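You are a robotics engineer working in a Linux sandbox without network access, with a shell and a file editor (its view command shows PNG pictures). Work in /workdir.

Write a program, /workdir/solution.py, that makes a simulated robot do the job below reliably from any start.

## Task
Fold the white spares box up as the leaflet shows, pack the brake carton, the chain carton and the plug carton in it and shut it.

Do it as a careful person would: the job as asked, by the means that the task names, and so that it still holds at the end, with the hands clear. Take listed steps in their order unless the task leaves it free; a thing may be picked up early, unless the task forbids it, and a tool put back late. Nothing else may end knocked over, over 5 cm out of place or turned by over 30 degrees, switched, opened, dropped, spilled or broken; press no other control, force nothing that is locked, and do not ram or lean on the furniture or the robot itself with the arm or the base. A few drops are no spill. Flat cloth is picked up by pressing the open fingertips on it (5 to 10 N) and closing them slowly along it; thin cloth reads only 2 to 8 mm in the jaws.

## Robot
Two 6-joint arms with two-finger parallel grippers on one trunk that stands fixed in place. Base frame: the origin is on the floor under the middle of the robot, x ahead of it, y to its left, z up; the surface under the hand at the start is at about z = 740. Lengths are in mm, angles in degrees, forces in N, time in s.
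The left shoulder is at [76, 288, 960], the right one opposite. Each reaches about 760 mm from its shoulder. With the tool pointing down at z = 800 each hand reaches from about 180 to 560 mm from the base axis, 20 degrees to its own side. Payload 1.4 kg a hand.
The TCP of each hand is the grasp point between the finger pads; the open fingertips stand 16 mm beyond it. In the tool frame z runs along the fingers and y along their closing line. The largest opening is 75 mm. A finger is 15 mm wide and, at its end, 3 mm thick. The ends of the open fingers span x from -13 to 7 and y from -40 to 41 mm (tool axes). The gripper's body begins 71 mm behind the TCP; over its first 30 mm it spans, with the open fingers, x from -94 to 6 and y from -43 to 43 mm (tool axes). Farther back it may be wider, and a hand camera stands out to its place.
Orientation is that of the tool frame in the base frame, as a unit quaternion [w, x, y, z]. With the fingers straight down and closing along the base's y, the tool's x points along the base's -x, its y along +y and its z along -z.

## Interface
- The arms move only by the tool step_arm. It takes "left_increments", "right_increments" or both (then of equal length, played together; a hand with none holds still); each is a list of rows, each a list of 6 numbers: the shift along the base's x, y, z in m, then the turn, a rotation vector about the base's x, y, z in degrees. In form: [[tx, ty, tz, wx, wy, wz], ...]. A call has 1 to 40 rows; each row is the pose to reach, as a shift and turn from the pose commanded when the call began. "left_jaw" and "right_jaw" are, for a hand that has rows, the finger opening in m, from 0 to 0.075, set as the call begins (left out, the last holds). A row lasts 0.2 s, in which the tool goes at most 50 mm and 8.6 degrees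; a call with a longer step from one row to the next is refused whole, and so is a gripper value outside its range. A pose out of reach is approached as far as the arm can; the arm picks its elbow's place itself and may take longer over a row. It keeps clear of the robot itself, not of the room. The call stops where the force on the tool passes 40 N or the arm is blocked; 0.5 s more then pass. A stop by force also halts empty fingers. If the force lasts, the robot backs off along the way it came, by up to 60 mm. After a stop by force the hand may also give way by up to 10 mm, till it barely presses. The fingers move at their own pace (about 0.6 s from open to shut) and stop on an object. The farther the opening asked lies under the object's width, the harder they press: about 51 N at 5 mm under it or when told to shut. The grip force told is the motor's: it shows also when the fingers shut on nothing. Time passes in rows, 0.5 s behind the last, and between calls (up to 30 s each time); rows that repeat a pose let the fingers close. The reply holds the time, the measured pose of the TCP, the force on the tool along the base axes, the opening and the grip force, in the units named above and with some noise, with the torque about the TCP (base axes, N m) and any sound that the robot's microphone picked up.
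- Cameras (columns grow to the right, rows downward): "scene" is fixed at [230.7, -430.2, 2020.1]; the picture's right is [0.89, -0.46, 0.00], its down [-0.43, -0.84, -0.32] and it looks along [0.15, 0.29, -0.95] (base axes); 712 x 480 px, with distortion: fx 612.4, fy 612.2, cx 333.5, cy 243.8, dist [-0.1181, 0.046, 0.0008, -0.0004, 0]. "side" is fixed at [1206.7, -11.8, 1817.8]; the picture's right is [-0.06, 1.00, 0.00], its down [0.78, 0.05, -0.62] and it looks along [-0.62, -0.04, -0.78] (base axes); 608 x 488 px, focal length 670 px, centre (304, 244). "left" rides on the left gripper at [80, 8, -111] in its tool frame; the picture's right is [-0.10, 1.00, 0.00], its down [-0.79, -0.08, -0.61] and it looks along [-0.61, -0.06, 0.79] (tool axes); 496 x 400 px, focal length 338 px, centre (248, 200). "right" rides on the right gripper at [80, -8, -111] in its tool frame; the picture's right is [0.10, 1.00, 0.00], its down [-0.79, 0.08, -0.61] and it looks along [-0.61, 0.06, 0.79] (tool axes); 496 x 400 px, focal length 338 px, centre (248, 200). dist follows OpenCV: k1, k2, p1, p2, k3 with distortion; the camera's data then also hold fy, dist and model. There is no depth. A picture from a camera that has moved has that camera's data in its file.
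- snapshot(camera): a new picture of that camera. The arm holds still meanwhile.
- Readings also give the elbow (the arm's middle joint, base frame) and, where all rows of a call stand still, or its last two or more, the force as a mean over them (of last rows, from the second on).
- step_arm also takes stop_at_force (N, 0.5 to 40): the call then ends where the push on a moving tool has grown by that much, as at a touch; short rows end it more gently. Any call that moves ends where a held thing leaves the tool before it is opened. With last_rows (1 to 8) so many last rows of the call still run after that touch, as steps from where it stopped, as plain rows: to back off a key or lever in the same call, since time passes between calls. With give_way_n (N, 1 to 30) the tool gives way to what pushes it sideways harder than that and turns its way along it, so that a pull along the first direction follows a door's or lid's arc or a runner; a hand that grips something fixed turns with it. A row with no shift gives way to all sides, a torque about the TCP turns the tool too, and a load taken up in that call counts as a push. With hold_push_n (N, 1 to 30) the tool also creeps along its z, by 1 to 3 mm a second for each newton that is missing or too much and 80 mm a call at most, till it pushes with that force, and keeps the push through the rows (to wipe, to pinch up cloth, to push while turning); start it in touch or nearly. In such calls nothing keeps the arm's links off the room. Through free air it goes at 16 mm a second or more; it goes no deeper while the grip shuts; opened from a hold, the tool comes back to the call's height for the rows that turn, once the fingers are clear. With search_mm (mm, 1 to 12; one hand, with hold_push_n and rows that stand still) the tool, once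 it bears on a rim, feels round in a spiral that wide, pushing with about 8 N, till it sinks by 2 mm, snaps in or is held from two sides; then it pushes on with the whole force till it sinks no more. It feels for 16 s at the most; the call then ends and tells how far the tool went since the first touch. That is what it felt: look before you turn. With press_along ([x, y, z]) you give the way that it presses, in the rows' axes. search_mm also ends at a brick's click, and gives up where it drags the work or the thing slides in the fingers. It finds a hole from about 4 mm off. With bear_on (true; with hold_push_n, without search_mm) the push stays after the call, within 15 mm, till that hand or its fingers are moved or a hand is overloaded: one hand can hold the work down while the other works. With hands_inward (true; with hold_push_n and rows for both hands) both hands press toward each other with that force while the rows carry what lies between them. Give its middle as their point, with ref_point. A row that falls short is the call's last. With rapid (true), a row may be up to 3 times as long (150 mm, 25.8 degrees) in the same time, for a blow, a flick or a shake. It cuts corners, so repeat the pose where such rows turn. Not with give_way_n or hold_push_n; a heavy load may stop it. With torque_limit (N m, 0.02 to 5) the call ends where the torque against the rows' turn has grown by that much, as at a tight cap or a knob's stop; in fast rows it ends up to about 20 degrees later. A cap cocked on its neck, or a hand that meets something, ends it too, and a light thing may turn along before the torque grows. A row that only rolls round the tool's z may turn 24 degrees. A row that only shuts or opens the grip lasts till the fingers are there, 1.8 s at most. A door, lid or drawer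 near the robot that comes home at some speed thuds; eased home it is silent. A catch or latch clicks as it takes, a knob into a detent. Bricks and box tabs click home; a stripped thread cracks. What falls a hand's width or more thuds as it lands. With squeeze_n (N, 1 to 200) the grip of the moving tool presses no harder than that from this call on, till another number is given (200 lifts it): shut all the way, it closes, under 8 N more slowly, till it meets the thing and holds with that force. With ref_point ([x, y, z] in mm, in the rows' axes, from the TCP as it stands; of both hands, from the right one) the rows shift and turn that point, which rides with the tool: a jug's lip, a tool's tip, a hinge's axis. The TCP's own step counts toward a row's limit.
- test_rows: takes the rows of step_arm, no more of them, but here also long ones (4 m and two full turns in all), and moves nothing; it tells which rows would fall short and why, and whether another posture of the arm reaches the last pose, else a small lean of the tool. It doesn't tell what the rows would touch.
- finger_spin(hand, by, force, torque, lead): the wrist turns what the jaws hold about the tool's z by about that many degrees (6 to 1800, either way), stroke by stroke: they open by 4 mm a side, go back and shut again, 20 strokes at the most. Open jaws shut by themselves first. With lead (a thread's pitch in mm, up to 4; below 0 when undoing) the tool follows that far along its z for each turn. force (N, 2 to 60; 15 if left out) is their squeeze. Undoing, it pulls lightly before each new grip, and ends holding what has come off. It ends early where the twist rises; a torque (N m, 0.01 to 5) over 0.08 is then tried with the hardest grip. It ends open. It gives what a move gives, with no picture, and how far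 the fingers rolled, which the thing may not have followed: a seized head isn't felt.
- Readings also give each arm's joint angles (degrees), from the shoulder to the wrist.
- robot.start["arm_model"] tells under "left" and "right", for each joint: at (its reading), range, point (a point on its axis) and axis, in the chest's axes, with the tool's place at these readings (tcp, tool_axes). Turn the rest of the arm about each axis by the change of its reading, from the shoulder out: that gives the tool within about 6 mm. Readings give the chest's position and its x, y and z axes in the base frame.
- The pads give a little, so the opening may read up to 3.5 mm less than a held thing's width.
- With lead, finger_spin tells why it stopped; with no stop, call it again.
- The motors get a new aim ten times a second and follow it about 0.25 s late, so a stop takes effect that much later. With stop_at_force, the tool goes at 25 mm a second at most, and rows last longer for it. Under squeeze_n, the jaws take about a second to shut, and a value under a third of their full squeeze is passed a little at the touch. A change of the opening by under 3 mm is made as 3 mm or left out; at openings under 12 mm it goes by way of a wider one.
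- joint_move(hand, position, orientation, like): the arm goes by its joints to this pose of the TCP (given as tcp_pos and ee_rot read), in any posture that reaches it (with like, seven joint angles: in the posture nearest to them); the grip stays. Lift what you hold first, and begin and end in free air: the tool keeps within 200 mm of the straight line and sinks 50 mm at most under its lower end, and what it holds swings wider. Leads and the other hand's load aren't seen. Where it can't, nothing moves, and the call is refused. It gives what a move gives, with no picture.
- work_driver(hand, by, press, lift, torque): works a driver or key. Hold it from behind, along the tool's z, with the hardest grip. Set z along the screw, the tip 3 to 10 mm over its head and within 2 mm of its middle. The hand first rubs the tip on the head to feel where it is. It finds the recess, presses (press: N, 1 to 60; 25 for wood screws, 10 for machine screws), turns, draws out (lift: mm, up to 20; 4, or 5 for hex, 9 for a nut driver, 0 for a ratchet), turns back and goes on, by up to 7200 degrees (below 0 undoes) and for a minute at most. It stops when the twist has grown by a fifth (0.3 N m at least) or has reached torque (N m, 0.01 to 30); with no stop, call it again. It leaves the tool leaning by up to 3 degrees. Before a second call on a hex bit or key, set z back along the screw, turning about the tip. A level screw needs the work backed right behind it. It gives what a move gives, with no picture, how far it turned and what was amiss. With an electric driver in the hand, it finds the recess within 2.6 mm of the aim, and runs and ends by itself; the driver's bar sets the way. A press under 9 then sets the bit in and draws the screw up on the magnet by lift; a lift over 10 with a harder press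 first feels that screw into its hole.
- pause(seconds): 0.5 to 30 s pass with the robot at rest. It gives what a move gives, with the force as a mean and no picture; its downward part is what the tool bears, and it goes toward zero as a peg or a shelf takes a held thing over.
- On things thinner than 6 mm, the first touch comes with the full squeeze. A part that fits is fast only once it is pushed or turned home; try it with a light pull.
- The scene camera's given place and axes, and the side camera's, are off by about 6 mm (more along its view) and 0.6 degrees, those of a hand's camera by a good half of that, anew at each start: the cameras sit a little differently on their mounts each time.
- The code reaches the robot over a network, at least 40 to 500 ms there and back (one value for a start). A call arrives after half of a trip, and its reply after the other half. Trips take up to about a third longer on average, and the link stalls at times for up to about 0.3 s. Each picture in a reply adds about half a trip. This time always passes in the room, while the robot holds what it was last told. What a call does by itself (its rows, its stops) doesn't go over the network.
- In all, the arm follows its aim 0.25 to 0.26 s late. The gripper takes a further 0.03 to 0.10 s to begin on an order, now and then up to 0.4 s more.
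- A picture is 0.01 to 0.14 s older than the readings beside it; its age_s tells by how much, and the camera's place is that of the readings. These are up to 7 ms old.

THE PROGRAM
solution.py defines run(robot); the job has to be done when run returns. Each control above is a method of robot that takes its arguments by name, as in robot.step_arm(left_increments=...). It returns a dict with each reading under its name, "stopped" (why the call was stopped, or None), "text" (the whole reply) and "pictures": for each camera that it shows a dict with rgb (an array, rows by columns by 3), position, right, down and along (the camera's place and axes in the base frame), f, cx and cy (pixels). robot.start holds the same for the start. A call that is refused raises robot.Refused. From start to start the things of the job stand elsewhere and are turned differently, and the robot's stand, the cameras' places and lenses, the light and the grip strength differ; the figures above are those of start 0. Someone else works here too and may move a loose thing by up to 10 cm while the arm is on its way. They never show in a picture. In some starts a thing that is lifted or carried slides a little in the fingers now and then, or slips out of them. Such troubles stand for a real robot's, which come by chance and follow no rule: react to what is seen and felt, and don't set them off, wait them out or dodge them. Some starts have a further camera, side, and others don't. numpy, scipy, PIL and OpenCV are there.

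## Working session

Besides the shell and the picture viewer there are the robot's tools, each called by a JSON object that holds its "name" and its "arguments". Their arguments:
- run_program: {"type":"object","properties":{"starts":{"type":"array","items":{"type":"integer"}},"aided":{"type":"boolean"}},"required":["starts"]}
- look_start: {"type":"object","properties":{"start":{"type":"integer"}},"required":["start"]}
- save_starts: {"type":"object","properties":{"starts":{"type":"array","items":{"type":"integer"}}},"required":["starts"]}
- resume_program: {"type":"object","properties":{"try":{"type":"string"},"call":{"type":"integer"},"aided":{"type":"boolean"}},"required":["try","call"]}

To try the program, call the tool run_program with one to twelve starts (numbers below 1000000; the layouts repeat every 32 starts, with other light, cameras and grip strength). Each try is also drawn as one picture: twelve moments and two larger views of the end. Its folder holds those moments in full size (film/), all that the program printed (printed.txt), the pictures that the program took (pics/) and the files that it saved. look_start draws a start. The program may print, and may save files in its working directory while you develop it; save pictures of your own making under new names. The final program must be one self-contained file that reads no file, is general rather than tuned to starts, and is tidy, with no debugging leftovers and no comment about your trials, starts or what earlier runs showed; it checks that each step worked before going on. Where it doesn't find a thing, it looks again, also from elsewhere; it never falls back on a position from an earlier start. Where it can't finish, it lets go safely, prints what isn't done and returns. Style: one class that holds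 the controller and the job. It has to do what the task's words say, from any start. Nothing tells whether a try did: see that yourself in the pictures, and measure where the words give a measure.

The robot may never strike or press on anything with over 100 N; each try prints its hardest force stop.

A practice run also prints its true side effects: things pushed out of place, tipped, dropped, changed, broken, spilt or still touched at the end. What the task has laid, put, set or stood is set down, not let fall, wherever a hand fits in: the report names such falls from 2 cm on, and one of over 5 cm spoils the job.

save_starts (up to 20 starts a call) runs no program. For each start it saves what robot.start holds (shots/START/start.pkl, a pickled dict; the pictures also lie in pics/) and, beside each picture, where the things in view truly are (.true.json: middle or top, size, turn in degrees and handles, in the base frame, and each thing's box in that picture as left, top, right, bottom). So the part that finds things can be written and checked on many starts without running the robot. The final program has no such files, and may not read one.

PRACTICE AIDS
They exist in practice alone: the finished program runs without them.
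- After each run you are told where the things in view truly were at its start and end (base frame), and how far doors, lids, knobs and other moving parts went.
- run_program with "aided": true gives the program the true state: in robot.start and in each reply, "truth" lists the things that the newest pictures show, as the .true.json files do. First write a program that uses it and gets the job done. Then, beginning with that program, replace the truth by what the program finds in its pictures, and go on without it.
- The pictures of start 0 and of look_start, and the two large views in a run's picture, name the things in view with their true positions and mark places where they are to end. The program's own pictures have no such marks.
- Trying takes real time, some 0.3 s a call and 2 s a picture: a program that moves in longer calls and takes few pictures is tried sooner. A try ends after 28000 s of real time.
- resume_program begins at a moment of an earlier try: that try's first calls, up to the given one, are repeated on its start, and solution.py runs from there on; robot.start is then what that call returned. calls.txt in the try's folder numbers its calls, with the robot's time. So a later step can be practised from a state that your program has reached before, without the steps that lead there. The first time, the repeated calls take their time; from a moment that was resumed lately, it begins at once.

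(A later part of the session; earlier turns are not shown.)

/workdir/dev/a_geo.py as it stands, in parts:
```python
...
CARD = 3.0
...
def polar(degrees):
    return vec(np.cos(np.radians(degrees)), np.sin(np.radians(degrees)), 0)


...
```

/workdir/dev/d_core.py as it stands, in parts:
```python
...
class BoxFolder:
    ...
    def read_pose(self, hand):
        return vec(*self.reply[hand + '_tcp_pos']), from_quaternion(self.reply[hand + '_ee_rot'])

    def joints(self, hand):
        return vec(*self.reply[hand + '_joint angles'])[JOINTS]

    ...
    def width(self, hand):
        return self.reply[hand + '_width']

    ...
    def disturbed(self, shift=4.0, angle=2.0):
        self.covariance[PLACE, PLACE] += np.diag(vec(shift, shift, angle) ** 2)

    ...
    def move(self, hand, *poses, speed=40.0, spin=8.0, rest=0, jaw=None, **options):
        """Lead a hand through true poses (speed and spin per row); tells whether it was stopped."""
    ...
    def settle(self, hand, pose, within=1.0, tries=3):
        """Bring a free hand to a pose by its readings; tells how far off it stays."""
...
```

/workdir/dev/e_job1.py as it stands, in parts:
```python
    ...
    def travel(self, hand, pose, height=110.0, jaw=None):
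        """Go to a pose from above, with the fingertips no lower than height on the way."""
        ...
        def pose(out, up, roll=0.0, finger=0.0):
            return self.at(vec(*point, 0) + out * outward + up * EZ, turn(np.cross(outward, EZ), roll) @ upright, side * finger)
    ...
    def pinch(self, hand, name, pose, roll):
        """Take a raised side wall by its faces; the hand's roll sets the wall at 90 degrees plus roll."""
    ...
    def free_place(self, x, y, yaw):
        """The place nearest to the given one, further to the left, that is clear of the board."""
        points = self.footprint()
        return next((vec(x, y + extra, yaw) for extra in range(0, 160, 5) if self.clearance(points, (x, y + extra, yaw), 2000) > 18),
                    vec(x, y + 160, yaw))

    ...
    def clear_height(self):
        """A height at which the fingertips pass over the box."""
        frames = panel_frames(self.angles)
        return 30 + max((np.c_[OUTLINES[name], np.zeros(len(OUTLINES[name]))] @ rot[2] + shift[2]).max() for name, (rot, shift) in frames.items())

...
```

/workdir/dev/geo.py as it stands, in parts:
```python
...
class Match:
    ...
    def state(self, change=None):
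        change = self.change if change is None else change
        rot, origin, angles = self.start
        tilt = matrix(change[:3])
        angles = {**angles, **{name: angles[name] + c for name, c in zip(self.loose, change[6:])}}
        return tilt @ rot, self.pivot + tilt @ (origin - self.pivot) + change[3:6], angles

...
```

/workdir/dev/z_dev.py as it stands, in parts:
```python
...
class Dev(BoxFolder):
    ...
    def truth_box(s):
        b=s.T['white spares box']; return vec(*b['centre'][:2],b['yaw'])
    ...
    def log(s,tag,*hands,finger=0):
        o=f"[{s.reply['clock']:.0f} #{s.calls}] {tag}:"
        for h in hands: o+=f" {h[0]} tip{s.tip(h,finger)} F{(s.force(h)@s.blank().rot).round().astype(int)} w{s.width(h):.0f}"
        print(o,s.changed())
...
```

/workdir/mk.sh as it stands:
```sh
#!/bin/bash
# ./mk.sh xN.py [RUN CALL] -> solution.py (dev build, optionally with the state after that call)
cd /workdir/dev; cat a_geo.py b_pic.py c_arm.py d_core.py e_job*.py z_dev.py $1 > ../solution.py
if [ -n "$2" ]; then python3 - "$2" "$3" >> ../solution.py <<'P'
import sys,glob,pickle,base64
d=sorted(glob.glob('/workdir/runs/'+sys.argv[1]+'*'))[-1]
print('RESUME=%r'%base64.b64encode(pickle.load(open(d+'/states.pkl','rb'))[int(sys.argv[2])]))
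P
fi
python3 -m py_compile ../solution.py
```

```bash
cd /workdir && cat dev/d_core.py dev/e_job1.py dev/z_dev.py dev/x1.py
```

```text
# ---------------------------------------------------------------- the job

HANDS = ('left', 'right')
ERRORS = {'left': slice(0, 14), 'right': slice(14, 28)}
PLACE = slice(28, 31)
PARKED = {'left': (vec(280, 480, 1000), tool(40)), 'right': (vec(280, -450, 1000), tool(-30))}
SIDES = ('left side', 'right side')
WALL = 48.0
BOARD = vec(160, 280)
NEAR, FAR = 235.0, 672.0
OPEN = 75.0
TIP = 16.0
DOWN = [0, 0, -1]


class Unfinished(Exception):
    pass


class BoxFolder:
    def __init__(self, robot):
        self.robot, self.reply = robot, robot.start
        self.arms = {hand: arm_of(robot.start, hand) for hand in HANDS}
        self.state = np.zeros(31)
        self.covariance = np.diag(np.r_[ERROR_SPREAD, ERROR_SPREAD, 15, 15, 3] ** 2)
        self.angles = dict.fromkeys(CREASES, 0.0)
        self.doubts = dict.fromkeys(CREASES, 0.0)
        self.mounts = {hand: [] for hand in HANDS}
        self.aims = {hand: self.pose(hand) for hand in HANDS}

    # ------------------------------------------------------------ readings

    def call(self, control, **arguments):
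        reply = getattr(self.robot, control)(**arguments)
        self.reply = {**self.reply, **reply}
        return reply

    def read_pose(self, hand):
        return vec(*self.reply[hand + '_tcp_pos']), from_quaternion(self.reply[hand + '_ee_rot'])

    def joints(self, hand):
        return vec(*self.reply[hand + '_joint angles'])[JOINTS]

    def pose(self, hand, state=None):
        """Where the hand truly is, as far as its errors are known."""
        place, rot = self.read_pose(hand)
        shift, tilt = hand_error(self.arms[hand], self.joints(hand), (self.state if state is None else state)[ERRORS[hand]])
        return place + shift, tilt @ rot

    def as_read(self, hand, pose):
        """What the hand reads when it truly is at a pose."""
        arm, errors = self.arms[hand], self.state[ERRORS[hand]]
        shift, tilt = hand_error(arm, inverse(arm, pose)[0] - errors[:6], errors)
        return pose[0] - shift, tilt.T @ pose[1]

    def reaches(self, hand, pose, margin=3.0):
        return inverse(self.arms[hand], self.as_read(hand, pose), margin)[1] < 1

    def width(self, hand):
        return self.reply[hand + '_width']

    def force(self, hand):
        return vec(*self.reply[hand + '_contact_force'])

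    # ------------------------------------------------------------ the box

    def blank(self, state=None):
        x, y, yaw = (self.state if state is None else state)[PLACE]
        return SimpleNamespace(rot=turn(EZ, yaw), origin=vec(x, y, TABLE), angles=dict(self.angles))

    def at(self, point, axes, finger=0.0):
        """The pose that puts a fingertip (finger: its place along the tool's y) at a point; all in the box frame."""
        blank = self.blank()
        return blank.origin + blank.rot @ (vec(*point) - axes @ vec(0, finger, TIP)), blank.rot @ axes

    def tip(self, hand, finger=0.0):
        """Where a fingertip is, in the box frame."""
        blank, (place, rot) = self.blank(), self.pose(hand)
        return (place + rot @ vec(0, finger, TIP) - blank.origin) @ blank.rot

    def disturbed(self, shift=4.0, angle=2.0):
        self.covariance[PLACE, PLACE] += np.diag(vec(shift, shift, angle) ** 2)

    def expect(self, doubt, angles):
        self.angles.update(angles)
        self.doubts.update(dict.fromkeys(angles, doubt))

    # ------------------------------------------------------------ moving

    def move(self, hand, *poses, speed=40.0, spin=8.0, rest=0, jaw=None, **options):
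        """Lead a hand through true poses (speed and spin per row); tells whether it was stopped."""
        keys = [self.as_read(hand, pose) for pose in (self.aims[hand], *poses)]
        rows = []
        for (place, rot), (next_place, next_rot) in zip(keys, keys[1:]):
            swing = rotvec(next_rot @ rot.T)
            count = int(np.ceil(max(np.linalg.norm(next_place - place) / speed, np.linalg.norm(swing) / spin, 0.01)))
            rows += [(place + share * (next_place - place), matrix(share * swing) @ rot) for share in np.arange(1, count + 1) / count]
        rows += [keys[-1]] * rest
        if jaw is not None:
            options[hand + '_jaw'] = float(np.clip(jaw, 0, OPEN)) / 1000
        place, rot = keys[0]
        for first in range(0, len(rows), 40):
            part = rows[first:first + 40]
            options[hand + '_increments'] = [[*map(float, (p - place) / 1000), *map(float, rotvec(r @ rot.T))] for p, r in part]
            if self.call('step_arm', **options)['stopped']:
                self.aims[hand] = self.pose(hand)
                return True
            place, rot = part[-1]
        if 'hold_push_n' in options:
            self.aims[hand] = self.pose(hand)
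        elif poses:
            self.aims[hand] = poses[-1]
        return False

    def settle(self, hand, pose, within=1.0, tries=3):
        """Bring a free hand to a pose by its readings; tells how far off it stays."""
        for attempt in range(tries + 1):
            now = self.pose(hand)
            miss = max(np.linalg.norm(pose[0] - now[0]), np.linalg.norm(rotvec(pose[1] @ now[1].T)))
            if miss < within or attempt == tries:
                break
            self.aims[hand] = now
            self.move(hand, pose)
        self.aims[hand] = pose
        return miss

    # ------------------------------------------------------------ looking

    def hand_view(self, hand):
        """A new picture of a hand's camera, put where the camera truly is."""
        view = view_of(self.call('snapshot', camera=hand)['pictures'][hand])
        read_place, read_rot = self.read_pose(hand)
        width = self.width(hand)
        if width > 40 and len(self.mounts[hand]) < 9:
            offset = mount_offset(view, read_place, read_rot, width)
            self.mounts[hand] += [] if offset is None else [offset]
        place, rot = self.pose(hand)
        mount = np.median(self.mounts[hand], 0) if self.mounts[hand] else np.zeros(3)
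        view.eye = place + rot @ ((view.eye - read_place) @ read_rot + mount)
        view.axes = rot @ read_rot.T @ view.axes
        for owner in HANDS:
            place, rot = self.pose(owner)
            bodies = [finger_body(self.width(owner), sign) for sign in (-1, 1)] + [PALM] + ([] if owner == hand else [WRIST])
            for body in bodies:
                points = place + body @ rot.T
                if owner == hand or ((points - view.eye) @ view.axes[:, 2]).min() > 20:
                    hide(view, points, 6)
        return view

    def look(self, hand, guesses=({},)):
        """Fit the box in a hand's picture, and learn from it the box's place, its creases and the hand's errors."""
        view = self.hand_view(hand)
        place, rot = self.pose(hand)
        self.covariance[ERRORS[hand], ERRORS[hand]] += np.diag(np.r_[np.zeros(3), np.full(3, 0.1), np.zeros(5), np.full(3, 0.3)] ** 2)
        used = np.r_[ERRORS[hand], PLACE]

        def misfit(state, seen):
            blank, (hand_place, hand_rot) = self.blank(state), self.pose(hand, state)
            in_box = blank.origin + blank.rot @ seen.rot.T @ (place - seen.origin)
            return np.r_[rotvec(hand_rot @ rot.T @ seen.rot @ blank.rot.T), hand_place - in_box]

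        def slopes(state, seen):
            result, now = np.zeros((6, len(state))), misfit(state, seen)
            for i in used:
                result[:, i] = (misfit(state + 0.01 * np.eye(len(state))[i], seen) - now) / 0.01
            return result

        slope = slopes(self.state, self.blank())
        spread = 1.5 * np.sqrt(np.diag(slope @ self.covariance @ slope.T)) + vec(1, 1, 1, 2, 2, 2)
        loose = {name: doubt for name, doubt in self.doubts.items() if doubt > 0}
        fit = fit_blank(view, self.blank(), place, spread, loose, guesses)
        self.report(hand, view, fit)
        if fit is None or fit.found < 25 or fit.share < 0.6:
            return None
        noise = fit.covariance[:6, :6] + np.diag(vec(0.15, 0.15, 0.15, 0.4, 0.4, 0.4) ** 2)
        state = self.state
        for _ in range(2):
            gain = self.covariance @ slope.T @ np.linalg.inv(slope @ self.covariance @ slope.T + noise)
            state = self.state - gain @ (misfit(state, fit.blank) + slope @ (self.state - state))
            last, slope = slope, slopes(state, fit.blank)
        aims = {owner: self.as_read(owner, self.aims[owner]) for owner in HANDS}
        self.state, self.covariance = state, self.covariance - gain @ last @ self.covariance
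        for owner, (aim_place, aim_rot) in aims.items():
            shift, tilt = hand_error(self.arms[owner], self.joints(owner), state[ERRORS[owner]])
            self.aims[owner] = aim_place + shift, tilt @ aim_rot
        for name, variance in zip(loose, np.diag(fit.covariance)[6:]):
            if fit.support[name] >= 4:
                self.angles[name], self.doubts[name] = fit.blank.angles[name], max(np.sqrt(variance), 3.0)
        return fit

    def radial(self, hand, place):
        return bearing(place - self.arms[hand].points[0])

    def leaning(self, hand, place, rot, most=50):
        """The pose with the least forward lean about the fingertips at which the hand reaches a place."""
        tip = place + TIP * rot[:, 2]
        for lean in range(0, most + 1, 5):
            leaned = turn(polar(self.radial(hand, place) - 90), lean) @ rot
            if self.reaches(hand, (tip - TIP * leaned[:, 2], leaned)):
                break
        return tip - TIP * leaned[:, 2], leaned

    def travel(self, hand, pose, height=110.0, jaw=None):
        """Go to a pose from above, with the fingertips no lower than height on the way."""
        def raised(place, rot):
            return self.leaning(hand, place + EZ * max(0.0, TABLE + height + TIP - place[2]), rot)

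        way = [raised(*self.aims[hand]), raised(*pose)]
        twists = [wrap(bearing(-rot[:, 0]) - self.radial(hand, place)) for place, rot in way]
        if abs(twists[0] - twists[1]) > 100:
            middle = (way[0][0] + way[1][0]) / 2
            way.insert(1, self.leaning(hand, middle, tool(self.radial(hand, middle) + np.mean(twists))))
        return self.move(hand, *way, pose, jaw=jaw)

    def study(self, hand):
        """Look at the box in several postures, to learn the hand's errors."""
        centre = self.blank().origin
        heading = self.radial(hand, centre)
        for height, back, pitch, roll in ((140, 40, 0, 0), (80, 20, 10, 30), (80, 20, 10, -30), (80, 0, 35, 0)):
            rot = tool(heading, pitch, roll)
            place = centre + height * EZ - back * polar(heading) - TIP * rot[:, 2]
            self.travel(hand, self.leaning(hand, place, rot), height=80, jaw=OPEN)
            self.look(hand)

    def lift_off(self, hand, rise=30.0, **options):
        """Take a pressing hand up into free air, where its readings tell its aim again."""
        place, rot = self.aims[hand]
        self.move(hand, (place + rise * EZ, rot), speed=15, **options)
        self.aims[hand] = self.pose(hand)

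    def check(self, hand, guesses=({},)):
        """Look at the box from where the hand is and, if that fails, from higher up."""
        if self.look(hand, guesses):
            return
        raise Unfinished('the box is lost from sight')

    # ------------------------------------------------------------ the side walls

    def astride(self, name, side, pitch=0.0):
        """Poses of jaws that stand across the crease of a side wall.

        The function returned takes a point (out from the crease, up from the table), the roll of the hand in the sense
        of the fold, and which place between the fingertips (out from their middle) is to be at that point."""
        _, point, outward, _ = PANELS[name]
        outward = vec(*outward, 0)
        upright = tool(bearing(outward) - 90 * side, pitch)

        def pose(out, up, roll=0.0, finger=0.0):
            return self.at(vec(*point, 0) + out * outward + up * EZ, turn(np.cross(outward, EZ), roll) @ upright, side * finger)
        return pose

    def best_astride(self, hand, name, level, furthest):
        """The way to stand across a crease that rolls furthest from a level roll, and how far that is."""
        choices = []
        for side in (1, -1):
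            for pitch in (0, 12, -12, 24, -24):
                pose, reached = self.astride(name, side, pitch), None
                for roll in np.linspace(level, furthest, 6):
                    if not self.reaches(hand, pose(18, 12, roll)):
                        break
                    reached = roll
                if reached is not None:
                    choices.append((abs(reached - level) - 0.2 * abs(pitch), reached, pose))
        if not choices:
            raise Unfinished(f'the {name} is out of reach')
        return max(choices, key=lambda choice: choice[0])[1:]

    def prise_up(self, hand, name):
        """One fingertip pins the floor at the crease, the other takes the wall's edge, and the hand rolls the wall up."""
        roll, pose = self.best_astride(hand, name, -3, 36)
        self.travel(hand, pose(10, 70), height=70, jaw=OPEN)
        self.check(hand)
        span = WALL * np.cos(np.radians(self.angles[name]))
        press = dict(hold_push_n=23, bear_on=True, press_along=DOWN)
        self.move(hand, pose(span / 2, 25, -2.7), pose(span / 2, 6, -2.7), speed=20, jaw=span + 12, squeeze_n=200)
        self.settle(hand, pose(span / 2, 6, -2.7))
        self.move(hand, pose(span / 2, -8, -2.7), speed=2, stop_at_force=5)
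        self.move(hand, rest=1, jaw=span)
        self.move(hand, rest=2, **press)
        self.move(hand, rest=1, jaw=10, squeeze_n=13, **press)
        self.log('squeeze', hand)
        place, rot = self.aims[hand]
        outward = self.blank().rot @ vec(*PANELS[name][2], 0)
        pivot = place + TIP * rot[:, 2] - outward * (self.width(hand) / 2 + 3)

        def rolled(angle):
            swing = turn(np.cross(outward, EZ), angle)
            return pivot + swing @ (place - pivot) - (3 + 0.2 * angle) * outward, swing @ rot

        self.move(hand, *map(rolled, np.linspace(0, roll + 3, 6)), speed=6, spin=3, **press)
        self.call('pause', seconds=1.5)
        self.log(f'roll {roll:.0f}', hand)
        self.lift_off(hand, 40, jaw=self.width(hand) + 12, squeeze_n=200)
        self.move(hand, pose(0, 90), jaw=OPEN)
        before = self.angles[name]
        self.expect(10, {name: before + 12})
        self.disturbed(10, 4)
        self.check(hand, ({}, {name: before}))

    def pinch(self, hand, name, pose, roll):
        """Take a raised side wall by its faces; the hand's roll sets the wall at 90 degrees plus roll."""
        edge = WALL * polar(self.angles[name])[:2] + (0, CARD / 2)
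        hold = self.wall_grip(roll)
        outer = hold + 20 * polar(roll)[:2]
        beside = max(edge[0] + 7, outer[0])
        self.move(hand, pose(beside, edge[1] + 22, roll, 20), pose(beside, outer[1], roll, 20), speed=20, jaw=40, squeeze_n=200)
        self.settle(hand, pose(beside, outer[1], roll, 20), within=2)
        self.move(hand, pose(*hold, roll), speed=8)
        self.move(hand, rest=1, jaw=0, squeeze_n=40)
        self.log('pinched', hand)
        self.disturbed(3, 2)
        return 0.2 < self.width(hand) < 7

    @staticmethod
    def wall_grip(roll):
        """Where the fingertips hold a side wall (out from its crease, up from the table)."""
        return 22 * polar(90 + roll)[:2] + (0, CARD / 2 - 1)

    def swing_wall(self, hand, pose, start, end):
        self.move(hand, *(pose(*self.wall_grip(roll), roll) for roll in np.linspace(start, end, 6)), spin=6)

    def release_wall(self, hand, name, pose, roll, angle):
        self.move(hand, rest=1, jaw=44, squeeze_n=200)
        self.move(hand, pose(*self.wall_grip(roll) + 40 * polar(90 + roll)[:2], roll), pose(0, 100), jaw=44)
        self.move(hand, rest=1, jaw=OPEN)
        self.expect(12, {name: angle})
        self.disturbed(6, 3)
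        self.check(hand, ({}, {name: angle - 25}))

    def bend_wall(self, hand, name):
        """Pinch a raised side wall and bend it far over, so that it stays upright."""
        start = float(np.clip(self.angles[name] - 60, -32, -8))
        start, pose = self.best_astride(hand, name, 35, start)
        end = max(roll for roll in (35, 39, 43, 47) if roll == 35 or self.reaches(hand, pose(*self.wall_grip(roll), roll)))
        self.travel(hand, pose(20, 75, start), height=75)
        held = self.pinch(hand, name, pose, start)
        if held:
            self.swing_wall(hand, pose, start, end)
            self.settle(hand, pose(*self.wall_grip(end), end), within=3, tries=1)
            self.call('pause', seconds=4)
            self.log(f'over {start:.0f} {end}', hand)
            self.swing_wall(hand, pose, end, -10)
        self.release_wall(hand, name, pose, -10 if held else start, 75 if held else self.angles[name])

    # ------------------------------------------------------------ moving the box

    def footprint(self):
        """Points round the box as it is folded now, seen from above (box frame)."""
        frames = panel_frames(self.angles)
        points = np.vstack([RIM_POINT[RIM_PANEL == i][::2] @ rot.T + shift for i, (rot, shift) in enumerate(frames.values())])
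        return points * vec(1, 1, 0)

    def clearance(self, points, place, far):
        """How far the box at a place (x, y, yaw) keeps from the board and from the borders of the free table."""
        points = vec(*place[:2], 0) + points @ turn(EZ, place[2]).T
        on_board = np.abs((points - self.board.centre) @ turn(EZ, self.board.yaw))[:, :2] - BOARD / 2
        return min(on_board.max(1).min(), far - points[:, 0].max(), points[:, 0].min() - 125, 640 - points[:, 1].max())

    def free_place(self, x, y, yaw):
        """The place nearest to the given one, further to the left, that is clear of the board."""
        points = self.footprint()
        return next((vec(x, y + extra, yaw) for extra in range(0, 160, 5) if self.clearance(points, (x, y + extra, yaw), 2000) > 18),
                    vec(x, y + 160, yaw))

    def way_to(self, goal):
        """Places that lead the box to a goal over the free table."""
        points, start = self.footprint(), self.state[PLACE].copy()
        far = max(FAR + 20, (start[0] + (points @ turn(EZ, start[2]).T)[:, 0]).max() + 15)
        first = self.clearance(points, start, far)

        def through(*stops):
            stops = [start, *stops, goal]
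            return np.vstack([np.linspace(a, b, 2 + int(np.abs((b - a) * (0.04, 0.04, 0.15)).max()))[1:] for a, b in zip(stops, stops[1:])])

        def cost(way):
            tight = min(self.clearance(points, place, far) for place in way)
            return 50 * max(0.0, min(first, 15) - tight) + np.linalg.norm(np.diff(np.vstack([start, way])[:, :2], axis=0), axis=1).sum()

        ways = [through()]
        for x in (310, 350, 390, 430):
            for y in (170, 230, 290):
                ways += [through(vec(x, y, start[2])), through(vec(x, y, start[2]), vec(x, y, goal[2]))]
        return min(ways, key=cost)

    def carry(self, hand, goal):
        """Take the box by a raised side wall and slide it to a goal (x, y, yaw), with new grips as the wrist needs them."""
        for _ in range(4):
            if np.abs((self.state[PLACE] - goal) / (15, 15, 6)).max() < 1:
                return
            way, start, choices = self.way_to(goal), self.state[PLACE].copy(), []
            for name in SIDES:
                roll = float(np.clip(self.angles[name] - 62, -32, -8))
                for side, pitch in ((side, pitch) for side in (1, -1) for pitch in (0, 20, -20) if self.angles[name] > 18):
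                    pose = self.astride(name, side, pitch)
                    if not self.reaches(hand, pose(*self.wall_grip(roll), roll)):
                        continue
                    poses = []
                    for self.state[PLACE] in way:
                        poses.append(pose(*self.wall_grip(-8), -8))
                        if not self.reaches(hand, poses[-1]) or poses[-1][0][0] < NEAR:
                            poses.pop()
                            break
                    self.state[PLACE] = start
                    choices.append((len(poses) - abs(pitch) / 30, name, pose, roll, poses))
            _, name, pose, roll, poses = max(choices, key=lambda choice: choice[0], default=(0, 0, 0, 0, []))
            if not poses:
                raise Unfinished('the box cannot be moved to where both hands reach it')
            self.travel(hand, pose(20, 80, roll), height=self.clear_height())
            if self.pinch(hand, name, pose, roll):
                self.swing_wall(hand, pose, roll, -8)
                self.move(hand, *poses, speed=20, spin=5)
                self.state[PLACE], roll = way[len(poses) - 1], -8
                self.log(f'carried {len(poses)}/{len(way)} {self.state[PLACE]}', hand)
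            self.release_wall(hand, name, pose, roll, max(self.angles[name], 40))

    def clear_height(self):
        """A height at which the fingertips pass over the box."""
        frames = panel_frames(self.angles)
        return 30 + max((np.c_[OUTLINES[name], np.zeros(len(OUTLINES[name]))] @ rot[2] + shift[2]).max() for name, (rot, shift) in frames.items())

    def raise_side(self, name):
        for _ in range(6):
            if self.angles[name] > 21:
                return
            self.prise_up('left', name)
        raise Unfinished(f'the {name} does not come up')

    def fold_sides(self):
        self.raise_side('left side')
        self.carry('left', self.free_place(360, 215, -62))
        for name in SIDES:
            self.raise_side(name)
            for _ in range(3):
                if self.angles[name] < 68:
                    self.bend_wall('left', name)

    def report(self, hand, view, fit):
        pass


import pickle,base64,traceback
RESUME=None
np.set_printoptions(precision=1,suppress=True,linewidth=200)
SH={'left front ear':'lfe','right front ear':'rfe','left back ear':'lbe','right back ear':'rbe','left side':'ls','right side':'rs','front wall':'fw','wall top':'wt','inner wall':'iw','back wall':'bw','lid':'lid','left lid wing':'lw','right lid wing':'rw','lid flap':'flap'}
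MY={'lfe':'left front ear','rfe':'right front ear','lbe':'left back ear','rbe':'right back ear','ls':'left side','rs':'right side','fw':'front','wt':'top','iw':'inner','bw':'back','lid':'lid','lw':'left wing','rw':'right wing','flap':'flap'}
def overlay(view,blank):
    im=view.rgb[...,::-1].astype(np.uint8).copy(); im[view.blind>0]//=2
    for u,v in card_edges(view)[0]: im[int(round(v))%im.shape[0],int(round(u))%im.shape[1]]=(0,200,0)
    if blank is not None:
        for u,v in visible_rims(view,blank)[2]: cv2.circle(im,(int(round(u)),int(round(v))),1,(0,0,255),-1)
    return im
class Dev(BoxFolder):
    verbose=True
    def __init__(s,robot):
        s.T={}; s.ang={}; s.shown={}; s.n=0; s.calls=0; s.hist={}; s.note(robot.start)
        if RESUME is None: super().__init__(robot)
        else:
            s.__dict__.update(pickle.loads(base64.b64decode(RESUME))); s.robot=robot; s.reply={**s.reply,**robot.start}; s.note(robot.start)
    def keep(s):
        s.hist[s.calls]=pickle.dumps({k:(v if k!='reply' else {a:b for a,b in v.items() if a not in('pictures','truth')}) for k,v in s.__dict__.items() if k not in('robot','hist')})
    def finish(s):
        s.keep(); pickle.dump(s.hist,open('states.pkl','wb'))
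    def note(s,r):
        for t in r.get('truth',[]) or []:
            s.T[t['name']]=t; n=t['name'].replace('white spares box ','')
            if n in SH: s.ang[SH[n]]=t['now']
    def call(s,control,**a):
        s.keep(); r=super().call(control,**a); s.note(r); s.calls+=1
        x=[l for l in r['text'].split('\n') if l and not l.startswith(('clock','left_','right_','chest','left joints','right joints','truth','stops so far'))]
        if x and control!='snapshot': print(f'   #{s.calls}',' | '.join(l.replace('the force on the tool changed by as much as was asked','touch').replace("; the commanded pose now lies on the row's line, as far along as the tool got",'').replace('out of reach, approached as far as the arm can','SHORT')[:120] for l in x))
        return r
    def truth_box(s):
        b=s.T['white spares box']; return vec(*b['centre'][:2],b['yaw'])
    def changed(s):
        o=' '.join(f'{k}={v:.0f}' for k,v in s.ang.items() if abs(v-s.shown.get(k,0))>0.9)
        for k,v in s.ang.items():
            if abs(v-s.shown.get(k,0))>0.9: s.shown[k]=v
        if 'white spares box' in s.T:
            b=(*s.truth_box().astype(int).tolist(),s.T['white spares box']['tilt'])
            if b!=s.shown.get('box'): s.shown['box']=b; o+=f' box{b}'
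        return o
    def log(s,tag,*hands,finger=0):
        o=f"[{s.reply['clock']:.0f} #{s.calls}] {tag}:"
        for h in hands: o+=f" {h[0]} tip{s.tip(h,finger)} F{(s.force(h)@s.blank().rot).round().astype(int)} w{s.width(h):.0f}"
        print(o,s.changed())
    def report(s,hand,view,fit):
        s.n+=1; cv2.imwrite(f'look{s.calls:03d}.png',cv2.rotate(overlay(view,fit and fit.blank),cv2.ROTATE_180))
    def look(s,hand,guesses=({},)):
        before=s.state[PLACE].copy(); a0=dict(s.angles); fit=super().look(hand,guesses)
        if fit is None: print(f'   #{s.calls} look {hand[0]} FAILED'); return fit
        if s.verbose: print(f'   #{s.calls} look {hand[0]} {fit.found}/{fit.share:.2f} moved{s.state[PLACE]-before}',' '.join(f"{k}={s.angles[m]:.0f}±{s.doubts[m]:.0f}({s.ang.get(k,-1):.0f})" for k,m in MY.items() if abs(s.angles[m]-a0[m])>3 or abs(s.angles[m]-s.ang.get(k,s.angles[m]))>4))
        return fit
def run(robot):
    s=Dev(robot)
    try: job(s)
    except Exception: print(traceback.format_exc()[-900:])
    s.finish()
def job(s):
    L='left'
    s.move('right',PARKED['right'])
    s.state[PLACE]=s.truth_box(); s.verbose=False
    b=s.T['spares board']; s.board=SimpleNamespace(centre=vec(*b['centre']),yaw=b['yaw'])
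    s.study(L); s.verbose=True
    s.fold_sides(); s.log('done')
```

```bash
cd /workdir
python3 - <<'E'
import re
p='/workdir/dev/e_job1.py'; s=open(p).read()
a=s.index('    def pinch(self'); b=s.index('    @staticmethod\n    def wall_grip')
s=s[:a]+'''    def pinch(self, hand, name, pose, roll):
        """Take a raised side wall by its faces; the hand's roll sets the wall at 90 degrees plus roll."""
        wall, across, fingers = (polar(angle)[:2] for angle in (self.angles[name], roll, 90 + roll))
        skew = 24 * wall @ across
        jaw = abs(skew) + 19
        middle = 24 * wall + (0, CARD / 2) + skew / 2 * across
        middle = middle + fingers * max(0.0, 4 - middle[1] + jaw / 2 * abs(across[1])) / fingers[1]
        self.travel(hand, pose(*middle + 60 * fingers, roll), height=self.clear_height(), jaw=jaw)
        self.move(hand, pose(*middle + 28 * fingers, roll))
        self.settle(hand, pose(*middle + 28 * fingers, roll), within=1.5)
        self.move(hand, pose(*middle, roll), speed=10)
        self.move(hand, rest=1, jaw=0, squeeze_n=40)
        self.log('pinched', hand)
        self.disturbed(3, 2)
        return 0.2 < self.width(hand) < 7

'''+s[b:]
s=s.replace("        self.travel(hand, pose(20, 75, start), height=75)\n","").replace("            self.travel(hand, pose(20, 80, roll), height=self.clear_height())\n","")
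s=s.replace("self.move(hand, rest=2, **press)","self.move(hand, rest=5, **press)").replace("self.angles[name] > 21","self.angles[name] > 27")
s=s.replace("np.clip(self.angles[name] - 60, -32, -8)","np.clip(self.angles[name] - 70, -32, -8)").replace("np.clip(self.angles[name] - 62, -32, -8)","np.clip(self.angles[name] - 70, -32, -8)")
s=s.replace("self.free_place(360, 215, -62))\n        for name","self.free_place(350, 260, -80))\n        for name")
s=s.replace("return self.move(hand, *way, pose, jaw=jaw)","return self.move(hand, *way, pose, jaw=jaw, squeeze_n=200)")
open(p,'w').write(s)
E
./mk.sh x1.py; nproc; ls runs | tail -3
```

```text
2
026_start21
027_start21
028_start4
```

{"name": "run_program", "arguments": {"starts": [4], "aided": true}}

```text
start 4: the program ran to its end; ended at 279 s after 184 calls; force stops 0; side effects: none; picture: runs/029_start4/film.png
truly, at the start (base frame, mm): white spares box middle [410.0, 186.0, 741.0], turned -98.0 degrees; brake carton middle [234.0, -101.0, 762.0], turned -72.0 degrees; white spares box inside top [412.0, 186.0, 743.0], turned -98.0 degrees; chain carton middle [316.0, -80.0, 761.0], turned -82.0 degrees; plug carton middle [399.0, -60.0, 763.0], turned -73.0 degrees; spares board middle [311.0, -82.0, 746.0], turned -76.0 degrees; white spares box front wall middle [310.0, 201.0, 741.0], turned to -0.0 degrees (shut 90.0, open 0.0); white spares box right front ear middle [291.0, 82.0, 741.0], turned to -0.0 degrees (shut 90.0, open 0.0); white spares box wall top middle [283.0, 205.0, 741.0], turned to -0.0 degrees (shut 90.0, open 0.0); white spares box inner wall middle [257.0, 208.0, 741.0], turned to -0.0 degrees (shut 90.0, open 0.0); white spares box right side middle [393.0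, 67.0, 741.0], turned to 0.0 degrees (shut 90.0, open 0.0); white spares box left front ear middle [326.0, 320.0, 741.0], turned to -0.0 degrees (shut 90.0, open 0.0); white spares box left side middle [427.0, 305.0, 741.0], turned to 0.0 degrees (shut 90.0, open 0.0); white spares box back wall middle [510.0, 171.0, 741.0], turned to -0.0 degrees (shut 90.0, open 0.0); white spares box right back ear middle [492.0, 52.0, 741.0], turned to 0.0 degrees (shut 90.0, open 0.0); white spares box left back ear middle [527.0, 291.0, 741.0], turned to 0.0 degrees (shut 90.0, open 0.0)
truly, at the end (base frame, mm): white spares box middle [349.0, 238.0, 742.0], turned -79.0 degrees; brake carton middle [234.0, -101.0, 762.0], turned -72.0 degrees; white spares box inside top [351.0, 239.0, 743.0], turned -79.0 degrees; chain carton middle [316.0, -81.0, 761.0], turned -82.0 degrees; plug carton middle [399.0, -60.0, 763.0], turned -73.0 degrees; white spares box right side middle [369.0, 139.0, 765.0], turned to 78.9 degrees (shut 90.0, open 0.0); white spares box right back ear middle [468.0, 159.0, 765.0], turned to -1.1 degrees (shut 90.0, open 0.0); white spares box front wall middle [251.0, 218.0, 742.0], turned to 0.3 degrees (shut 90.0, open 0.0); white spares box back wall middle [448.0, 259.0, 742.0], turned to -0.1 degrees (shut 90.0, open 0.0); white spares box wall top middle [224.0, 213.0, 742.0], turned to -0.0 degrees (shut 90.0, open 0.0); white spares box inner wall middle [197.0, 208.0, 742.0], turned to -0.0 degrees (shut 90.0, open 0.0); white spares box left side middle [329.0, 337.0, 765.0], turned to 79.3 degrees (shut 90.0, open 0.0); white spares box right lid wing middle [567.0, 170.0, 742.0], turned to 0.2 degrees (shut 90.0, open 0.0); white spares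 box left front ear middle [229.0, 317.0, 765.0], turned to -1.0 degrees (shut 90.0, open 0.0); white spares box left back ear middle [427.0, 358.0, 765.0], turned to -1.0 degrees (shut 90.0, open 0.0); white spares box lid middle [542.0, 278.0, 741.0], turned to 0.1 degrees (shut 90.0, open 0.0)
truly, parts that move: white spares box front wall turns from 90 (shut) to 0 (open) degrees: -0 at the start, -0 to 0.3 on the way, 0.3 at the end; white spares box right front ear turns from 90 (shut) to 0 (open) degrees: -0 at the start, -3.5 to 0.1 on the way, -1.1 at the end; white spares box wall top turns from 90 (shut) to 0 (open) degrees: -0 at the start, -0 to -0 on the way, -0 at the end; white spares box inner wall turns from 90 (shut) to 0 (open) degrees: -0 at the start, -0 to -0 on the way, -0 at the end; white spares box right side turns from 90 (shut) to 0 (open) degrees: 0 at the start, 0 to 137 on the way, 78.9 at the end; white spares box left front ear turns from 90 (shut) to 0 (open) degrees: -0 at the start, -4.3 to 0.2 on the way, -1 at the end; white spares box left side turns from 90 (shut) to 0 (open) degrees: 0 at the start, -0.2 to 137.6 on the way, 79.3 at the end; white spares box back wall turns from 90 (shut) to 0 (open) degrees: -0 at the start, -0.2 to 0.5 on the way, -0.1 at the end
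3 [350. 260. -80.]: l tip[-88.7   3.   24.8] F[1 4 2] w2 ls=78 box(356, 238, -80, 0)
   #79 look l 87/0.76 moved[  5.8 -20.3   0.9] 
[126 #85] pinched: l tip[-111.2   -0.7   22.7] F[-1  4  6] w2 ls=57 box(357, 231, -78, 0)
[128 #87] carried 1/1 [350. 260. -80.]: l tip[-90.2  -1.2  26.7] F[4 0 7] w2 ls=77 box(354, 238, -79, 0)
   #91 look l 88/0.77 moved[  3.8 -18.3   1.5] 
[140 #97] pinched: l tip[-109.3   -1.7   19.8] F[ 2 -4  7] w2 ls=58 box(355, 234, -78, 0)
[143 #99] carried 1/1 [350. 260. -80.]: l tip[-93.8  -1.2  23.3] F[ 2 -3  4] w2 ls=80 box(353, 244, -79, 0)
   #103 look l 93/0.81 moved[  4.4 -16.1   1. ] 
[153 #108] pinched: l tip[-109.5    1.    21.7] F[0 1 7] w2 ls=59 box(356, 235, -79, 0)
[156 #110] carried 1/1 [350. 260. -80.]: l tip[-90.6   0.4  25.3] F[2 0 4] w2 ls=79 box(353, 240, -79, 0)
   #114 look l 87/0.75 moved[  3.1 -18.1   1.2] 
[165 #118] pinched: l tip[-109.5    0.3   21.3] F[ 1 -3  4] w2 ls=60 box(354, 234, -78, 0)
[175 #121] over -26 47: l tip[-82.6  -1.2  18.5] F[2 2 6] w2 lfe=-4 ls=138 lbe=-4 box(352, 238, -79, 0)
   #126 look l 91/0.75 moved[-2.6  6.4  0.3] ls=79±3(80)
   #128 look l 67/0.99 moved[-0.6 -0.9 -0.1] 
   #133 stopped in row 6 (left hand): touch
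[198 #136] squeeze: l tip[120.1  -1.9   0.1] F[ 1  2 24] w47 lfe=-1 ls=80 lbe=-1 box(350, 241, -79, 0)
[205 #138] roll 36: l tip[120.5  -1.3   5.3] F[-6  1 21] w12 rs=7 box(353, 224, -79, 0)
   #141 look l 107/0.94 moved[ 0.8 -7.4 -1.3] 
   #143 look l 90/0.99 moved[ 0.3 -0.3  0. ] 
   #147 stopped in row 4 (left hand): touch
[222 #150] squeeze: l tip[119.9  -0.4   0. ] F[ 1  1 23] w46  box(352, 233, -80, 0)
[228 #152] roll 36: l tip[115.    0.4  16.3] F[-7  0 24] w44 rs=53 box(351, 232, -79, 0)
   #155 look l 98/0.97 moved[-0.6  1.9  0.2] rs=26±3(25)
   #157 look l 85/0.92 moved[-0.4 -0.5  0. ] 
   #162 stopped in row 5 (left hand): touch
[246 #165] squeeze: l tip[116.8  -1.7   0. ] F[ 1  1 24] w42 rs=26 box(350, 235, -79, 0)
[252 #167] roll 36: l tip[112.7  -1.1  15.1] F[-8  0 23] w39 rs=73 box(349, 233, -78, 0)
   #170 look l 77/0.77 moved[-2.6  2.4  0.9] 
   #171 left hand SHORT: row 7 (row 7: joint 4 at its end (1 is at the shoulder); short by 9.0 mm and 6.0 degrees)
[264 #177] pinched: l tip[108.7  -2.   21.1] F[5 4 5] w2 rs=56 box(347, 237, -79, 0)
[272 #179] over -31 47: l tip[78.1  0.8 16.4] F[-1 -2  4] w2 rfe=-4 rs=137 rbe=-4 box(348, 240, -78, 0)
   #184 look l 70/0.66 moved[1.5 0.7 0.3] rs=79±3(79)
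[279 #184] done: rfe=-1 rs=79 rbe=-1 box(349, 238, -79, 0)
```

```bash
cd /workdir && head -c 2600 runs/029_start4/printed.txt; cat > /tmp/q.py <<'E'
import pickle,sys,numpy as np
sys.path.insert(0,'/workdir'); import solution as S
H=pickle.load(open('/workdir/runs/029_start4/states.pkl','rb'))
for n in (9,40,70,79,85,87,91,118,121,126,128,177,184):
    s=S.Dev.__new__(S.Dev); s.__dict__.update(pickle.loads(H[n]))
    print(n,s.state[28:],s.truth_box(),s.state[:14],s.joints('left'),(s.pose('left')[0]-s.read_pose('left')[0]))
print(s.mounts)
E
python3 /tmp/q.py
```

```text
   #11 look l 89/0.94 moved[-0.1  0.  -0. ] 
   #16 stopped in row 3 (left hand): touch
[27 #19] squeeze: l tip[-129.7   -0.3    0.5] F[-3  2 24] w23  box(410, 186, -98, 0)
[32 #21] roll 36: l tip[-123.2   -0.5    4.3] F[ 5 -1 23] w9 
   #24 look l 102/0.92 moved[-0.2 -8.2  0.9] ls=4±3(0)
   #26 look l 97/0.98 moved[-0.   0.4  0.1] 
   #30 stopped in row 5 (left hand): touch
[49 #33] squeeze: l tip[-118.8   -1.8   -1.1] F[-2  2 24] w48  box(410, 178, -97, 0)
[56 #35] roll 36: l tip[-113.7   -3.     5.9] F[ 8  0 24] w12 ls=7 box(410, 187, -97, 0)
   #38 look l 92/0.95 moved[1.3 3.4 0.2] ls=11±3(8)
   #40 look l 95/0.97 moved[-0.3  0.4  0.1] 
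   #45 stopped in row 6 (left hand): touch
[74 #48] squeeze: l tip[-120.3   -1.7   -0.9] F[-1  4 22] w46 ls=8 box(411, 182, -97, 0)
[80 #50] roll 36: l tip[-114.6   -1.5   16.4] F[ 6  1 22] w44 ls=52 box(410, 183, -98, 0)
   #53 look l 98/0.89 moved[-0.6 -1.2 -0.5] ls=25±3(25)
   #55 look l 83/0.85 moved[-0.6  0.4  0. ] 
   #58 stopped in row 4 (left hand): touch
[92 #61] squeeze: l tip[-116.7   -0.9   -0.8] F[-2  1 24] w42 ls=25 box(409, 181, -97, 0)
[99 #63] roll 36: l tip[-111.2   -1.3   15.1] F[ 4  0 23] w39 ls=72 box(408, 182, -98, 0)
   #66 look l 87/0.76 moved[-2.7 -2.8 -0.1] 
[111 #73] pinched: l tip[-112.1    1.8   20.3] F[-2  2  4] w2 ls=54 box(408, 179, -97, 0)
[114 #75] carried 3/3 [350. 260. -80.]: l tip[-88.7   3.   24.8] F[1 4 2] w2 ls=78 box(356, 238, -80, 0)
   #79 look l 87/0.76 moved[  5.8 -20.3   0.9] 
[126 #85] pinched: l tip[-111.2   -0.7   22.7] F[-1  4  6] w2 ls=57 box(357, 231, -78, 0)
[128 #87] carried 1/1 [350. 260. -80.]: l tip[-90.2  -1.2  26.7] F[4 0 7] w2 ls=77 box(354, 238, -79, 0)
   #91 look l 88/0.77 moved[  3.8 -18.3   1.5] 
[140 #97] pinched: l tip[-109.3   -1.7   19.8] F[ 2 -4  7] w2 ls=58 box(355, 234, -78, 0)
[143 #99] carried 1/1 [350. 260. -80.]: l tip[-93.8  -1.2  23.3] F[ 2 -3  4] w2 ls=80 box(353, 244, -79, 0)
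   #103 look l 93/0.81 moved[  4.4 -16.1   1. ] 
[153 #108] pinched: l tip[-109.5    1.    21.7] F[0 1 7] w2 ls=59 box(356, 235, -79, 0)
[156 #110] carried 1/1 [350. 260. -80.]: l tip[-90.6   0.4  25.3] F[2 0 4] w2 ls=79 box(353, 240, -79, 0)
   #114 look l 87/0.75 moved[  3.1 -18.1   1.2] 
[165 #118] pinched: l tip[-109.5    0.3   21.3] F[ 1 -3  4] w2 ls=60 box(354, 234, -78, 0)
[175 #121] over -26 47: l tip[-82.6  -1.2  18.5] F[2 2 6] w2 lfe=-4 ls=138 lbe=-4 box(352, 238, -79, 0)
   #126 look l 91/0.75 moved[-2.6  6.4  0.3] ls=79±3(80)
   #128 look l 67/0.99 moved[-0.6 -0.9 -0.1] 
   #133 stopped in row 6 (left hand): touch
[198 #136] squeeze: l tip[120.1  -1.9 9 [410.3 193.  -98.3] [410. 186. -98.] [ 0.  -0.  -0.1 -4.3  1.4 -4.7 -0.  -0.   0.2  0.3 -0.1 -0.1 -2.1  0.1] [ 16.9  13.8 130.6   5.6  87.9   3.5] [0.6 1.8 9.6]
40 [411.1 189.1 -97. ] [411. 182. -97.] [ 0.  -0.1 -0.  -4.6  1.5 -4.7 -0.   0.   0.1  0.4 -0.1  0.1 -2.6 -0.6] [ 1.3 41.2 84.5 59.2 88.2 -0.4] [ 0.7  6.3 -1.4]
70 [407.2 185.5 -97.5] [408. 179. -97.] [-0.  -0.1 -0.1 -4.7  1.5 -4.7 -0.   0.   0.1  0.4 -0.1  0.2 -2.7 -1. ] [-14.   56.9  70.8  69.9  58.5 -20.2] [-3.6  9.8 -8.8]
79 [355.8 239.7 -79.1] [357. 230. -79.] [ 0.1 -0.1 -0.1 -4.7  1.5 -4.7 -0.   0.   0.2  0.4 -0.1  0.2 -2.6 -0.6] [-10.9  21.8 108.6  54.3  88.    3.5] [-1.5 10.2 -2. ]
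85 [355.8 239.7 -79.1] [357. 231. -78.] [ 0.1 -0.1 -0.1 -4.7  1.5 -4.7 -0.   0.   0.2  0.4 -0.1  0.2 -2.6 -0.6] [-25.3  38.4 110.1  44.8  58.7 -11. ] [-5.9 12.9 -8.2]
87 [350. 260. -80.] [354. 238. -79.] [ 0.1 -0.1 -0.1 -4.7  1.5 -4.7 -0.   0.   0.2  0.4 -0.1  0.2 -2.6 -0.6] [-15.9  31.5 114.4  40.5  77.2   0.2] [-2.4 11.7 -3.9]
91 [353.8 241.7 -78.5] [355. 233. -78.] [ 0.1 -0.1 -0.1 -4.7  1.4 -4.7 -0.   0.   0.2  0.4 -0.1  0.2 -2.6 -0.4] [-11.3  21.9 108.6  54.6  88.3   3.5] [-1.4 10.4 -1.9]
118 [353.1 241.9 -78.8] [354. 234. -78.] [ 0.1 -0.1 -0.1 -4.6  1.4 -4.7 -0.   0.   0.2  0.4 -0.1  0.2 -2.5 -0. ] [-24.7  37.4 111.5  43.3  60.5  -9.9] [-5.2 13.1 -7.1]
121 [353.1 241.9 -78.8] [352. 238. -79.] [ 0.1 -0.1 -0.1 -4.6  1.4 -4.7 -0.   0.   0.2  0.4 -0.1  0.2 -2.5 -0. ] [ 15.5  53.2  94.8  63.9 130.2  41.3] [-3.   0.3 -3.8]
126 [350.5 248.3 -78.5] [350. 241. -79.] [ 0.1 -0.1 -0.1 -4.6  1.3 -4.7 -0.   0.   0.2  0.4 -0.1  0.2 -2.5  0. ] [ -7.9  21.7 109.5  53.2  88.1   8.9] [-0.9  9.2 -1.4]
128 [349.9 247.3 -78.5] [350. 241. -79.] [ 0.1 -0.1 -0.1 -4.7  1.3 -4.7 -0.   0.1  0.1  0.5 -0.1  0.2 -2.4 -0.2] [20.9 36.8 93.3 54.5 88.2 37.7] [-0.4 -0.3 -0.8]
177 [347.3 243.3 -78.6] [347. 237. -79.] [ 0.1 -0.1 -0.  -4.8  1.3 -4.8 -0.   0.1  0.1  0.4 -0.1  0.2 -2.2 -0.3] [ 33.2  64.8  61.1  83.2 112.   53.3] [-2.7 -4.  -4.6]
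184 [348.8 244.  -78.3] [349. 238. -79.] [ 0.1 -0.1 -0.  -4.8  1.2 -4.8 -0.   0.1  0.1  0.4 -0.1  0.2 -2.2 -0.4] [20.8 31.2 94.4 58.6 88.9 37.1] [-0.4 -0.1 -1. ]
{'left': [array([-5.1,  0.3,  4.6]), array([-4.9, -0.5,  4.9]), array([-5.1,  0.9,  5.4]), array([-4. ,  0.3,  4.3]), array([-5.1,  0.2,  5.1]), array([-5. ,  0.2,  4.9]), array([-5.1,  0. ,  4.8]), array([-5.4,  0.3,  5.6]), array([-4.8,  0.4,  5.1])], 'right': []}
```

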